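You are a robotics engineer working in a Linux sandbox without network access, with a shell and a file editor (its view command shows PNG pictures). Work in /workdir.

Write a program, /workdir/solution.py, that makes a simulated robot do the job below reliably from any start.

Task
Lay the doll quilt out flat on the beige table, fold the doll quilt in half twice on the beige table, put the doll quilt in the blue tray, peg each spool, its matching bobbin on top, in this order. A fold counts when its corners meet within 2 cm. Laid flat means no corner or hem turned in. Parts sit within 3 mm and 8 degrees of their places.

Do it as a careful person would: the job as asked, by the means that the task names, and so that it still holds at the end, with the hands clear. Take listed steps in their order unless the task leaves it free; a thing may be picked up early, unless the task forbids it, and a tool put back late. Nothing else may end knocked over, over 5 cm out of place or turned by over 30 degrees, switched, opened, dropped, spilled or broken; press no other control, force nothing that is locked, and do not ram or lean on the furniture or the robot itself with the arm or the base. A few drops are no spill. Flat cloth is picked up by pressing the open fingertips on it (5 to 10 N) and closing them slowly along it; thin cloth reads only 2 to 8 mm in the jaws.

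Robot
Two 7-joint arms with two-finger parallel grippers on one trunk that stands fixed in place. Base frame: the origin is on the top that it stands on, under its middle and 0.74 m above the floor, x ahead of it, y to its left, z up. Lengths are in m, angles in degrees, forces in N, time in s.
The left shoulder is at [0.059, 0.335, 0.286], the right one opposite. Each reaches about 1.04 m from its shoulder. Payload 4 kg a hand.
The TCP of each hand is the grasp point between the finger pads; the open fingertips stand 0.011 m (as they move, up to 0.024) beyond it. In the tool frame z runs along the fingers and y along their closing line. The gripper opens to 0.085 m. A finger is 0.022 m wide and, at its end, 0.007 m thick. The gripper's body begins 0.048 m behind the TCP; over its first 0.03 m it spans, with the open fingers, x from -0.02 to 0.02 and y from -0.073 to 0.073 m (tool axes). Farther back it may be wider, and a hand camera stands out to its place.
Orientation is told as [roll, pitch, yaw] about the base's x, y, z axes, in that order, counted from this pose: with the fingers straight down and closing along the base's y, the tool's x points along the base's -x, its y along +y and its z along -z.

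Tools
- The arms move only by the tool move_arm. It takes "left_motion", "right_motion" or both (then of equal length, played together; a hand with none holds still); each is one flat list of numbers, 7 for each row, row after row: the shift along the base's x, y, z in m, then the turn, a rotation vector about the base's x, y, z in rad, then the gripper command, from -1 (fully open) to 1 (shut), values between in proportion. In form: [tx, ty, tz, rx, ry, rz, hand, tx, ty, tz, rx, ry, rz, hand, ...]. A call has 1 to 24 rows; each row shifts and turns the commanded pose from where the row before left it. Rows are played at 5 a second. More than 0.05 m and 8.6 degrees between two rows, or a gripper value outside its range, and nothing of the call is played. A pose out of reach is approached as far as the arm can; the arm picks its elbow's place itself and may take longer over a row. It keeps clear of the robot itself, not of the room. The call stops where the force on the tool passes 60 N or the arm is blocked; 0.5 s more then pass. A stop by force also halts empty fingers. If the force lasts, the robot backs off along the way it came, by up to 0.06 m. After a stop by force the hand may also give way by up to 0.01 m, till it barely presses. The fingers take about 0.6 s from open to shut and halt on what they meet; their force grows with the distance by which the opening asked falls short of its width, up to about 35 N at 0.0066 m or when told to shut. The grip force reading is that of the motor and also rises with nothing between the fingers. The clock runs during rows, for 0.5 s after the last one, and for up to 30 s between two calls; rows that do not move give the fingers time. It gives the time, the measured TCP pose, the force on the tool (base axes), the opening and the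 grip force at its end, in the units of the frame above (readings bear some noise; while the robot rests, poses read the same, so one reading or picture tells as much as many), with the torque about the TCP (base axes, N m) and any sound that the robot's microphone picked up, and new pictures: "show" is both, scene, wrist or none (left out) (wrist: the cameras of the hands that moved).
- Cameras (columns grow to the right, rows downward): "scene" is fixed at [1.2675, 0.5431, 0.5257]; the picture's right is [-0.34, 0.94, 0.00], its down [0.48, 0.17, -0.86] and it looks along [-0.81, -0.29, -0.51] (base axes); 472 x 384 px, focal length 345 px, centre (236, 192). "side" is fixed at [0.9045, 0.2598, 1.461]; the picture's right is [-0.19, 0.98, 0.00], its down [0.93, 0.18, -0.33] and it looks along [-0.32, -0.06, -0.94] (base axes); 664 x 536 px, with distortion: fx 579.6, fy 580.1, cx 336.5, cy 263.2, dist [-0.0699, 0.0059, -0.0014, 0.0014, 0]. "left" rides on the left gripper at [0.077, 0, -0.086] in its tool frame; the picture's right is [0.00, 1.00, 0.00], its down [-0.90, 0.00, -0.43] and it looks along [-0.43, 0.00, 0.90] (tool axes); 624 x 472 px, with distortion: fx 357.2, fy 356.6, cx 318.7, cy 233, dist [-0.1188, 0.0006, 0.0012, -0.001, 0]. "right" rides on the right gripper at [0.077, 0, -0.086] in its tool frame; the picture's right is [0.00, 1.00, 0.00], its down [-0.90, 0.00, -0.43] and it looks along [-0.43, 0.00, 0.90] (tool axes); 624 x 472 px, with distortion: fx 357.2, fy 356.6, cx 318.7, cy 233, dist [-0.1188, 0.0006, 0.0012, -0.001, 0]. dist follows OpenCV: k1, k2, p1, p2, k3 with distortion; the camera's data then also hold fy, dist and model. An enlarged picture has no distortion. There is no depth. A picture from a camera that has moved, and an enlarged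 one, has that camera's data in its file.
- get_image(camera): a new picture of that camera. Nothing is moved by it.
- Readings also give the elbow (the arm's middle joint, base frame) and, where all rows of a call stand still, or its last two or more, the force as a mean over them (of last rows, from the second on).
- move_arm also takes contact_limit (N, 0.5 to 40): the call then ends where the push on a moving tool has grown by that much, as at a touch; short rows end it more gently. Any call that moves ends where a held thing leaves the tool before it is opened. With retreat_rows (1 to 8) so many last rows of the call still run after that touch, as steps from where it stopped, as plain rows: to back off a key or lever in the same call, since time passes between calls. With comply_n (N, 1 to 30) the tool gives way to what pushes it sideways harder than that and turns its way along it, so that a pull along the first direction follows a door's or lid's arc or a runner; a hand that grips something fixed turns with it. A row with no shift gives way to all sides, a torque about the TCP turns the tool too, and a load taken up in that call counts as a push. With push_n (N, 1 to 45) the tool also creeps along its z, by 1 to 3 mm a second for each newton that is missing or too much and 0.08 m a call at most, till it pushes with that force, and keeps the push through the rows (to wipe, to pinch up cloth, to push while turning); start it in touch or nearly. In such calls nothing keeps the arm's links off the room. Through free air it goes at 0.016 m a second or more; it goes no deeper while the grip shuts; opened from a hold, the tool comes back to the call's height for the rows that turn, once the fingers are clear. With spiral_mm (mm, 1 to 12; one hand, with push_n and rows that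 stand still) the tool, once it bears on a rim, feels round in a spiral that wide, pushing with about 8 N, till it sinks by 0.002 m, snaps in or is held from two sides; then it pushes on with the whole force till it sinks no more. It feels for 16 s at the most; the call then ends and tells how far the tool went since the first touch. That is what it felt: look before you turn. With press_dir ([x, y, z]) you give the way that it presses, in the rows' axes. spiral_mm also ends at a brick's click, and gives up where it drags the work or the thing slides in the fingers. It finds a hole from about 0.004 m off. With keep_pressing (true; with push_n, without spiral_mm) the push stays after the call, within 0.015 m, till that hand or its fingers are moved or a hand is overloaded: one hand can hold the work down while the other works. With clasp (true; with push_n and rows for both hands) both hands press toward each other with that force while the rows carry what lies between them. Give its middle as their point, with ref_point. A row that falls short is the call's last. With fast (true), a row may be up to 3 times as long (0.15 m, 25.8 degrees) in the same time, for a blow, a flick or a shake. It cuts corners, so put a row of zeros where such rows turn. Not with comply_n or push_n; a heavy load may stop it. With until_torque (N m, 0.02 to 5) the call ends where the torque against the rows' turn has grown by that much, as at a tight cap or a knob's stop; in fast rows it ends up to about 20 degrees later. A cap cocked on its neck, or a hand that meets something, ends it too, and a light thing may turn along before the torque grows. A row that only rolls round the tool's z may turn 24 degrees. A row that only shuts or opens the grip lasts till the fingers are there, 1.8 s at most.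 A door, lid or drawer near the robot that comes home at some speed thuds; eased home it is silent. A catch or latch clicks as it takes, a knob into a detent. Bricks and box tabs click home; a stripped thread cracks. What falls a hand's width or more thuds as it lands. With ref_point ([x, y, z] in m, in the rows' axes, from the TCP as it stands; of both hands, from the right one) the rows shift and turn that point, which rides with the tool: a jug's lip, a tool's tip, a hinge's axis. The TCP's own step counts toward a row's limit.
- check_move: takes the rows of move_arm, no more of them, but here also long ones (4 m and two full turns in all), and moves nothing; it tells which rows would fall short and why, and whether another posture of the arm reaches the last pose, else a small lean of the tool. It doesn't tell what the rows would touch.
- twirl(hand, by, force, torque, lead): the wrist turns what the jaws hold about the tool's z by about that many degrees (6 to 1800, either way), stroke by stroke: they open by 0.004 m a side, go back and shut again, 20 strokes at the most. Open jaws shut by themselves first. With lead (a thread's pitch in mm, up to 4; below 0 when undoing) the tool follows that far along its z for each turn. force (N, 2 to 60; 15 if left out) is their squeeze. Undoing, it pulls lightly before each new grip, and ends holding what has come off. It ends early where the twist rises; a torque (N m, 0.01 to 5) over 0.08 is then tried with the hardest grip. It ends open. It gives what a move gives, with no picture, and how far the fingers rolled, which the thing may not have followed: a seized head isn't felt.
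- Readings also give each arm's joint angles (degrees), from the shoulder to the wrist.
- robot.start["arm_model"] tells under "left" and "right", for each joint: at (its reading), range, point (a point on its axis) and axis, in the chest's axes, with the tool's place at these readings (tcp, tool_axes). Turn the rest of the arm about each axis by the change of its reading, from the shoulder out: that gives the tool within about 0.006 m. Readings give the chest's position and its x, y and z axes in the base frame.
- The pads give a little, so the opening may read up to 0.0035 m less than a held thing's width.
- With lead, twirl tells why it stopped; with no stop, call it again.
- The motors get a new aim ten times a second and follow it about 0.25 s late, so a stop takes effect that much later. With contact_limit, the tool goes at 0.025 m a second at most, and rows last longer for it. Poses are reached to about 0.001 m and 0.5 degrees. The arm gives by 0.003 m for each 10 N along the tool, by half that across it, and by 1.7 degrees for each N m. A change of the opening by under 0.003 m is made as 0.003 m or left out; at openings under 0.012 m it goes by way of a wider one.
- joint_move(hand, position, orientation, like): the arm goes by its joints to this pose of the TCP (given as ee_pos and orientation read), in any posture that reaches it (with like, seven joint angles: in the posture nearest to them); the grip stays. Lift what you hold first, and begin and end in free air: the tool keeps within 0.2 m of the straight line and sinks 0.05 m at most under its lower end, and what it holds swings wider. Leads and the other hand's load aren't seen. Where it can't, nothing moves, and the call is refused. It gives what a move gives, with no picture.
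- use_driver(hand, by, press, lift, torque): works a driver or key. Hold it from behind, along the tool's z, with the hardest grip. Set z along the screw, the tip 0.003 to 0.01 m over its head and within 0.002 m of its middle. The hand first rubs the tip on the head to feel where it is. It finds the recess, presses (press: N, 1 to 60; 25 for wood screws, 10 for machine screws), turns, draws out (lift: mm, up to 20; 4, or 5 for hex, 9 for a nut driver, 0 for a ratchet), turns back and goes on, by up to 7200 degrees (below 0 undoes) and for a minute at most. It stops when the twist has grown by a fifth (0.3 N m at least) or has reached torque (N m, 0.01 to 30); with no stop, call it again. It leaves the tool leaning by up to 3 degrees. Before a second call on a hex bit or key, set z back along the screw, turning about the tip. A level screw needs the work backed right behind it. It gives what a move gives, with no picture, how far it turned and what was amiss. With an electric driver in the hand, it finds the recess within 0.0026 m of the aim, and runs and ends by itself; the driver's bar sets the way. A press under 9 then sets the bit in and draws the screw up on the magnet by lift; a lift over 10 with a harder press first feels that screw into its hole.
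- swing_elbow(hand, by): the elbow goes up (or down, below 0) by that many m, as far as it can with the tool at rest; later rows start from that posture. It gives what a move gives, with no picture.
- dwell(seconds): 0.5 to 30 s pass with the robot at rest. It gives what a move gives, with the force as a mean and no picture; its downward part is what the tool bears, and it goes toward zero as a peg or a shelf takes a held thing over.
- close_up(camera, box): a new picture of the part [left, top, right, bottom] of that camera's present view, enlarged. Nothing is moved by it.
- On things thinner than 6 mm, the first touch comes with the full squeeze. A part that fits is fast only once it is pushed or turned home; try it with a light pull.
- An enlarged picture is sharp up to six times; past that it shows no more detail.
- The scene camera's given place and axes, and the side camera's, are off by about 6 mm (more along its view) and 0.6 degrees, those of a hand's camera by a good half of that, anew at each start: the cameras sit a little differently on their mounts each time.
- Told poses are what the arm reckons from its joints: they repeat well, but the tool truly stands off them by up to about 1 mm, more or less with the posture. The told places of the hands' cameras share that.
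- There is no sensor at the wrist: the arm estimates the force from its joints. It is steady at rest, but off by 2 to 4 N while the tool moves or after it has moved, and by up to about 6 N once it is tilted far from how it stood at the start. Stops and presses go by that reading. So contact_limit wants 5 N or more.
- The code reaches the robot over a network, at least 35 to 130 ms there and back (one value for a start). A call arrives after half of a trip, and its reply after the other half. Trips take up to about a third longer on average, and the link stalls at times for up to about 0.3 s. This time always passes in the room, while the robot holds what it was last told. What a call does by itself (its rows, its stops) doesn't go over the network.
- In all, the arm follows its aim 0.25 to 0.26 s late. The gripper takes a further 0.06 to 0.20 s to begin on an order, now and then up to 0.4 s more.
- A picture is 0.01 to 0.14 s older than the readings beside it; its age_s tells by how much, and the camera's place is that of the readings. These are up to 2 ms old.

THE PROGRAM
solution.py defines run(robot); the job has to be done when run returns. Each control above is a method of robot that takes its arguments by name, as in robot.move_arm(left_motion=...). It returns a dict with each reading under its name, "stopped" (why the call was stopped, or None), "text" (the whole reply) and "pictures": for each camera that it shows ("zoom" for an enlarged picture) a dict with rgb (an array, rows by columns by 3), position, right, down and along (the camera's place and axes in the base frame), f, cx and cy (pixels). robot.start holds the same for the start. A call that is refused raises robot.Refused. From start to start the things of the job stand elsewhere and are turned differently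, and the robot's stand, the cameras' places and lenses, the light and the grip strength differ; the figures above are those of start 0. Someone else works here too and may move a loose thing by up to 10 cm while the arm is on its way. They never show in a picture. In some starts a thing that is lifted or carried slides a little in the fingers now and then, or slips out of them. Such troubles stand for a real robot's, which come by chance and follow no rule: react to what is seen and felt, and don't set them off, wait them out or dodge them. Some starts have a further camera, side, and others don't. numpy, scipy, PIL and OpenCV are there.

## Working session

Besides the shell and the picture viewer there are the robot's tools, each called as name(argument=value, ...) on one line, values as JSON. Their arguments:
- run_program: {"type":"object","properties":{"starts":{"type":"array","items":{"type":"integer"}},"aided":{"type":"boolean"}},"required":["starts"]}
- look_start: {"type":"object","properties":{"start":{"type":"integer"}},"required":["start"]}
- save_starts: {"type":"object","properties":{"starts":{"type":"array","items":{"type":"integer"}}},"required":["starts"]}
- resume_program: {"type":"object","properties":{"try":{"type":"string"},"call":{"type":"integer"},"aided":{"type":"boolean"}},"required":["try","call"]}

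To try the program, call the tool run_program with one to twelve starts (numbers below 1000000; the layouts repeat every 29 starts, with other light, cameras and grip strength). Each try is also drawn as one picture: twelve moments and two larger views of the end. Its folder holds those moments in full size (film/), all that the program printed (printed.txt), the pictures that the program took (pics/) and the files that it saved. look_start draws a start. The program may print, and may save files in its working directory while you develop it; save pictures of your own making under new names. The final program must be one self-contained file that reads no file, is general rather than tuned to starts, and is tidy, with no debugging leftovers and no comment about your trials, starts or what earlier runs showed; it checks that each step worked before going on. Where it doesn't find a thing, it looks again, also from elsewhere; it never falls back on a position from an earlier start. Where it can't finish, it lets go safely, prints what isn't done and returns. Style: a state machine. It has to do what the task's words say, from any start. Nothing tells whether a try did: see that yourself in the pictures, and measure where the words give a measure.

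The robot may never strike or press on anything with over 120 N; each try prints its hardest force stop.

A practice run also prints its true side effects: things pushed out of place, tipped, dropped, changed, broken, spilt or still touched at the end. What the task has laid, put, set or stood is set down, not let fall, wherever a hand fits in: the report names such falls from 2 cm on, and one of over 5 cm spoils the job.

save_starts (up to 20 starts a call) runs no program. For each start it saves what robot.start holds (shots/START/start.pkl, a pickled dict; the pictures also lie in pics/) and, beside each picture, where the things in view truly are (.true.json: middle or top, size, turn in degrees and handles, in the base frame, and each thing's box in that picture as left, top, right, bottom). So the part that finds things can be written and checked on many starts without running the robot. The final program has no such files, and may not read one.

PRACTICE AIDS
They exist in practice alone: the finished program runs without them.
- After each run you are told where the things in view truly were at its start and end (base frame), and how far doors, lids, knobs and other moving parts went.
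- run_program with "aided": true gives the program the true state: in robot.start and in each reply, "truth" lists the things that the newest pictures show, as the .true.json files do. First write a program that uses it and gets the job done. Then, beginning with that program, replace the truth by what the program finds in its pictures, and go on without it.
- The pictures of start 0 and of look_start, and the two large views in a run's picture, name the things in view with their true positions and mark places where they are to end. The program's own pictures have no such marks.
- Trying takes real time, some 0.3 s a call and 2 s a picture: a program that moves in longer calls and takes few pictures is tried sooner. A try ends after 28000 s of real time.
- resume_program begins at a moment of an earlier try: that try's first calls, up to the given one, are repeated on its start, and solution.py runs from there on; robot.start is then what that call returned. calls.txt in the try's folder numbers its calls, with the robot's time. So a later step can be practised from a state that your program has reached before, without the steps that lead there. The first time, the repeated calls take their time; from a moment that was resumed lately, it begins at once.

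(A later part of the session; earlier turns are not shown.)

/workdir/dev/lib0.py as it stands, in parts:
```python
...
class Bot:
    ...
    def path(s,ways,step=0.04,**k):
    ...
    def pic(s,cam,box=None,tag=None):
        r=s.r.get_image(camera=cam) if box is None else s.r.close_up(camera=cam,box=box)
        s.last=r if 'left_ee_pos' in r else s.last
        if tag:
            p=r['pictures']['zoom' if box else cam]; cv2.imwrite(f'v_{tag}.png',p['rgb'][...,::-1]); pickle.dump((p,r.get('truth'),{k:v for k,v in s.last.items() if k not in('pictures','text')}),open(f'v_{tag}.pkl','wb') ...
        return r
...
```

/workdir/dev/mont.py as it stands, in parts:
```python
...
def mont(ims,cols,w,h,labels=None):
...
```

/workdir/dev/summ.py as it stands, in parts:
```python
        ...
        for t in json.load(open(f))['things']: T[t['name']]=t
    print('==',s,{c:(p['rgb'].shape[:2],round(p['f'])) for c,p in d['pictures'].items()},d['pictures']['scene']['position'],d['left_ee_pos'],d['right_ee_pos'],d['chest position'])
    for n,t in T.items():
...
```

View /workdir/view/a.png

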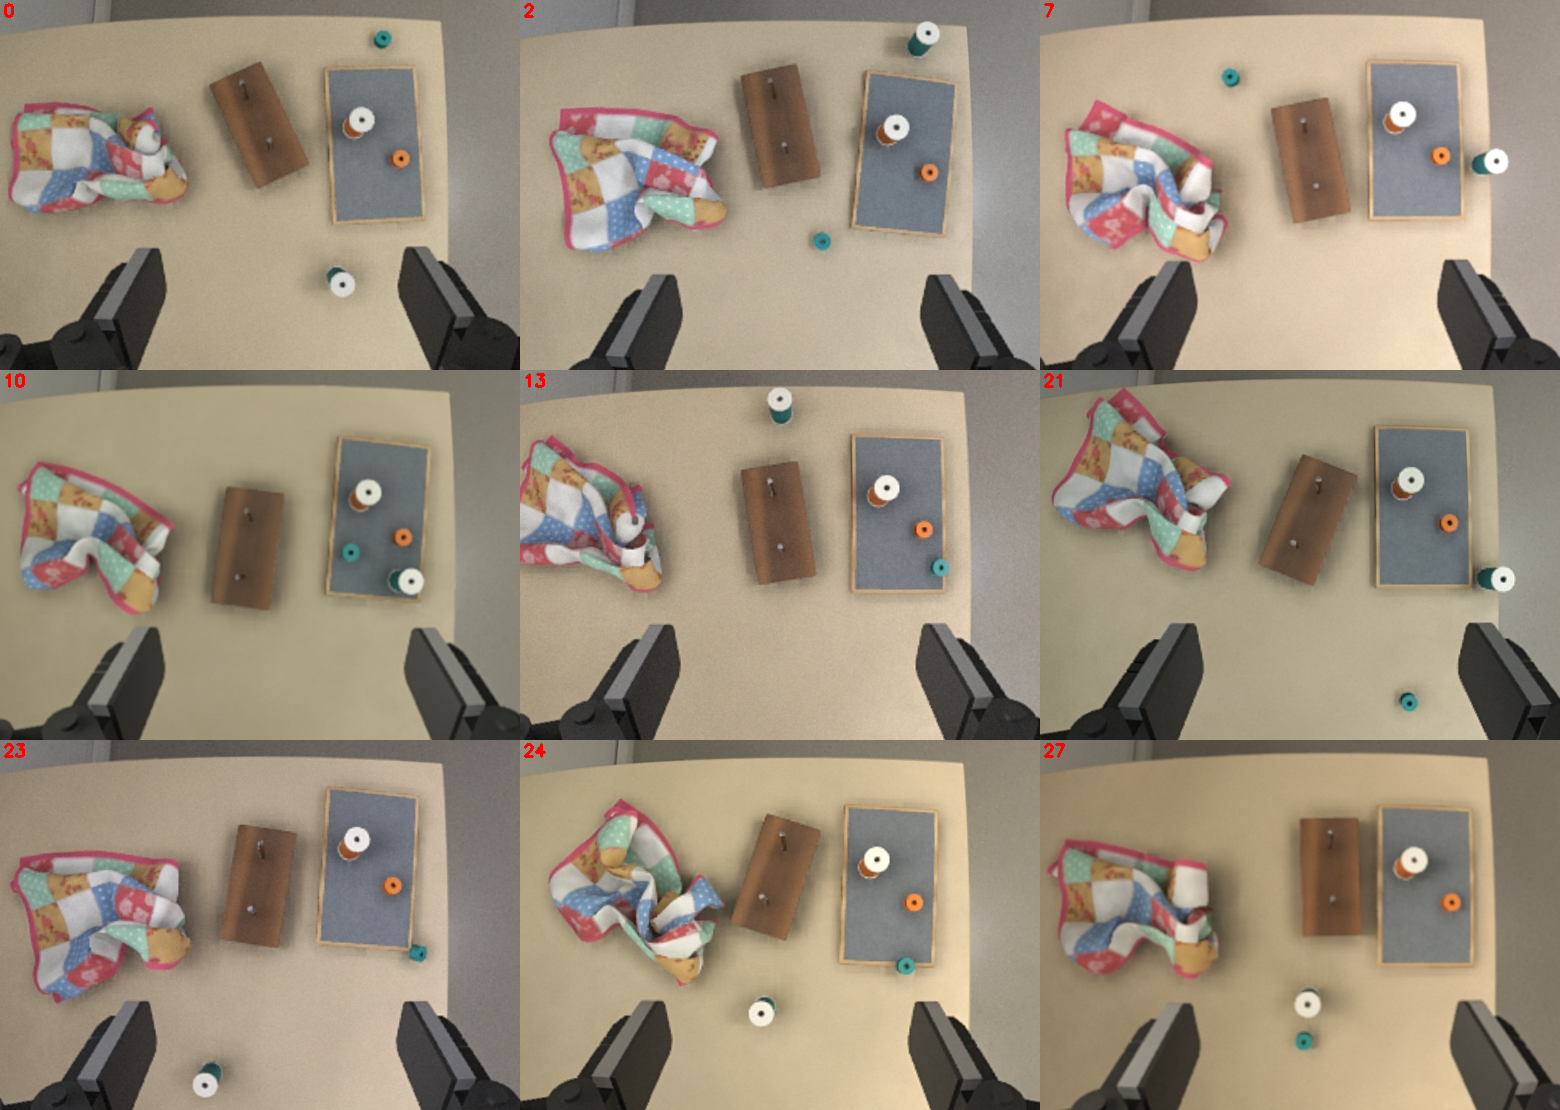

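```bash
cd /workdir; mkdir -p src; cat > dev/t_cal.py <<'E'
import pickle,glob,sys,numpy as np,cv2
from scipy.spatial.transform import Rotation as Rot
from scipy.optimize import least_squares
DOWN=np.diag([-1.,1.,-1.])
def proj(p,P,x=np.zeros(6),R=np.eye(3)):
    A=np.array([p['right'],p['down'],p['along']]); c=np.array(p['position'])+R@x[:3]
    A=Rot.from_rotvec(x[3:]).as_matrix()@A
    K=np.array([[p['f'],0,p['cx']],[0,p.get('fy',p['f']),p['cy']],[0,0,1]])
    q=(np.atleast_2d(P)-c)@A.T
    return cv2.projectPoints(q,np.zeros(3),np.zeros(3),K,np.array(p.get('dist',[0]*5),float))[0][:,0],q[:,2]
def hole(p,P):
    (px,),(d,)=proj(p,P); s=p['f']/d/1000
    g=p['rgb'].astype(np.float32).max(2)
    f=cv2.GaussianBlur(g,(0,0),5*s)-cv2.GaussianBlur(g,(0,0),1.8*s)
    x,y=px.round().astype(int); r=int(8*s)
    if x<r+3 or y<r+3 or x>620-r or y>(280 if abs(x-315)>80 else 440): return None
    w=f[y-r:y+r+1,x-r:x+r+1]; j,i=np.unravel_index(w.argmax(),w.shape); x+=i-r;y+=j-r
    dx=(f[y,x+1]-f[y,x-1])/(2*(2*f[y,x]-f[y,x+1]-f[y,x-1]));dy=(f[y+1,x]-f[y-1,x])/(2*(2*f[y,x]-f[y+1,x]-f[y-1,x]))
    return np.array([x+dx,y+dy])
for d in sorted(glob.glob('runs/020_*')):
    obs=[];P0={}
    for tag in 'a c e p0 p1 p2 p3'.split():
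        p,T,l=pickle.load(open(f'{d}/v_{tag}.pkl','rb')); R=Rot.from_euler('xyz',l['left_orientation'],degrees=True).as_matrix()@DOWN
        for t in T:
            if ('spool' in t['name'] or 'bobbin' in t['name']) and t['tilt']==0:
                P=np.array([*t['centre'][:2],t['foot_top_z'][1]]); h=hole(p,P)
                if h is not None: obs.append((p,R,t['name'],h)); P0[t['name']]=P
    names=list(P0)
    def res(x): return np.concatenate([proj(p,P0[n]+x[6+3*names.index(n):9+3*names.index(n)],x[:6],R)[0][0]-h for p,R,n,h in obs]+[x[6:]/0.001])
    r=least_squares(res,np.zeros(6+3*len(names)),loss='soft_l1',f_scale=0.7,x_scale=1e-3)
    p,T,l=pickle.load(open(f'{d}/v_a.pkl','rb')); R=Rot.from_euler('xyz',l['left_orientation'],degrees=True).as_matrix()@DOWN
    told=R.T@(np.array(p['position'])-l['left_ee_pos'])
    print(d,len(obs),'told',(told*1000).round(1),p['f'],p['cx'],p['cy'],'d',(r.x[:3]*1000).round(1),np.degrees(r.x[3:6]).round(2),'rms',np.median(abs(r.fun[:2*len(obs)])).round(2),'pts',(r.x[6:].reshape(-1,3).mean(0)*1000).round(1))
    pickle.dump(r.x[:6],open(f'{d}/cal.pkl','wb'))
E
python3 dev/t_cal.py
```

```text
runs/020_start0 18 told [ 76.1   0.  -85. ] 357.2 318.7 233.0 d [-2.3 -1.9 -9.1] [-0.2  -0.37 -0.14] rms 0.26 pts [-0.  -0.  -0.2]
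runs/020_start10 22 told [ 76.2  -0.4 -85.1] 357.2 318.7 233.0 d [ 0.7 -1.9 -2.3] [ 0.23 -0.1   0.02] rms 0.14 pts [-0.2 -0.  -0.2]
runs/020_start13 24 told [ 76.4  -0.2 -85.2] 357.2 318.7 233.0 d [-0.6 -0.3 -5.2] [-0.03 -0.48 -0.16] rms 0.21 pts [ 0.   0.2 -0.4]
runs/020_start18 19 told [ 76.2   0.1 -85.4] 357.2 318.7 233.0 d [ 3.3  0.9 -3.2] [-0.32  0.16 -0.07] rms 0.33 pts [-0.1 -0.2 -0.2]
runs/020_start2 16 told [ 76.3   0.3 -85.2] 357.2 318.7 233.0 d [ 3.3 -1.5 -1. ] [-0.26 -0.09  0.01] rms 0.3 pts [-0.1 -0.  -0.1]
runs/020_start21 18 told [ 76.6  -0.  -85. ] 357.2 318.7 233.0 d [-5.6 -3.6  2.9] [ 0.26  0.16 -0.12] rms 0.2 pts [ 0.1 -0.  -0.3]
runs/020_start23 13 told [ 76.3   0.1 -84.9] 357.2 318.7 233.0 d [ 0.9  0.  -1.9] [ 0.2  -0.62 -0.04] rms 0.15 pts [-0.2  0.  -0.2]
runs/020_start24 18 told [ 76.5  -0.3 -85.3] 357.2 318.7 233.0 d [ 1.7  4.7 -3. ] [0.12 0.07 0.01] rms 0.18 pts [-0.1  0.1 -0.3]
runs/020_start27 16 told [ 76.5   0.1 -84.7] 357.2 318.7 233.0 d [-2.2 -2.5  0.9] [ 0.03 -0.19 -0.69] rms 0.34 pts [ 0.   0.  -0.2]
runs/020_start7 19 told [ 76.1   0.2 -84.8] 357.2 318.7 233.0 d [-0.4  0.3 -2.3] [ 0.07 -0.15 -0.37] rms 0.24 pts [-0.  -0.1 -0.2]
```

```bash
cd /workdir; cat > dev/t_cal2.py <<'E'
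exec(open('dev/t_cal.py').read().split('for d in sorted')[0])
def fingers(p):
    g=cv2.resize(p['rgb'].astype(np.float32).max(2),None,fx=4,fy=4,interpolation=cv2.INTER_CUBIC)
    g=cv2.GaussianBlur(g,(0,0),2)
    bg=np.median(g[270*4:380*4,260*4:370*4])
    out=[]
    for side in(0,1):
        x0,x1=((120,240),(395,515))[side]
        w=g[260*4:380*4,x0*4:x1*4]
        m=(w<0.68*bg).astype(np.uint8)
        n,lab,st,_=cv2.connectedComponentsWithStats(m); m=lab==1+st[1:,4].argmax()
        ys,xs=np.nonzero(m)
        k=ys<np.percentile(ys,0.3); top=(xs[k].mean(),np.percentile(ys,0.15))
        e=xs if side else -xs; k=e<np.percentile(e,0.3); inner=(abs(np.percentile(e,0.15)),ys[k].mean())
        out+=[(np.array(q)+0.5)/4-0.5+[x0,260] for q in(top,inner)]
    return np.array(out)
ims=[]
for d in sorted(glob.glob('runs/020_*')):
    p,T,l=pickle.load(open(f'{d}/v_b.pkl','rb')); R=Rot.from_euler('xyz',l['left_orientation'],degrees=True).as_matrix()@DOWN
    x=pickle.load(open(f'{d}/cal.pkl','rb')); F=fingers(p)
    A=Rot.from_rotvec(x[3:]).as_matrix()@np.array([p['right'],p['down'],p['along']])@R
    c=R.T@(np.array(p['position'])-l['left_ee_pos'])+x[:3]
    K=np.array([[p['f'],0,p['cx']],[0,p.get('fy',p['f']),p['cy']],[0,0,1]])
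    n=cv2.undistortPoints(F[:,None],K,np.array(p['dist']))[:,0]; rays=np.c_[n,np.ones(4)]@A
    P=c+rays*((0.011-c[2])/rays[:,2])[:,None]
    print(d,l['left_finger_gap'],F.round(1).ravel(),(P[:,:2]*1000).round(1).ravel())
    ims.append(p['rgb'][270:400,100:530,::-1])
sys.path.insert(0,'dev'); from mont import mont
cv2.imwrite('view/a.png',mont(ims[:6],2,860,260))
E
python3 dev/t_cal2.py
```

```text
runs/020_start0 0.0853 [194.  278.6 205.4 317.6 450.2 277.4 438.1 315.9] [  7.  -45.  -10.2 -43.5   7.   45.5 -10.1  43.7]
runs/020_start10 0.0852 [191.9 287.6 203.9 327.9 458.  288.6 444.6 328.4] [  9.3 -44.9  -8.2 -43.4   8.8  45.1  -8.6  43.4]
runs/020_start13 0.0852 [184.5 284.9 199.1 324.1 447.9 284.1 435.9 323.9] [  8.3 -45.1  -8.8 -42.7   8.3  45.5  -9.2  44. ]
runs/020_start18 0.0851 [182.8 298.9 198.6 337.8 451.7 299.1 435.4 338.1] [  8.1 -46.2  -9.4 -43.5   7.8  46.7  -9.7  43.5]
runs/020_start2 0.0851 [184.6 304.6 201.6 343.4 457.9 304.9 440.1 343.5] [  7.1 -46.4 -10.3 -43.2   6.8  46.7 -10.5  43.3]
runs/020_start21 0.0851 [184.2 283.6 202.4 326.9 478.2 283.1 395.6 375. ] [  8.2 -46.7  -9.4 -43.6   8.2  47.  -32.4  24.3]
runs/020_start23 0.0853 [183.6 291.1 195.9 331.8 448.9 291.9 436.9 331.2] [  8.5 -44.4  -9.3 -43.    7.9  45.4  -9.4  44. ]
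runs/020_start24 0.0851 [175.3 291.1 190.9 330.5 442.1 292.1 428.6 331.1] [  8.8 -44.5  -8.6 -42.1   8.6  46.6  -8.6  44.4]
runs/020_start27 0.0851 [186.1 293.1 199.4 334.8 463.7 291.6 450.6 332.6] [  8.  -45.3  -9.7 -43.8   7.2  45.8 -10.2  44.3]
runs/020_start7 0.0853 [179.8 291.4 196.4 331.1 452.4 290.1 437.4 329.9] [  7.4 -46.1  -9.9 -43.3   7.2  46.2 -10.2  43.7]
```

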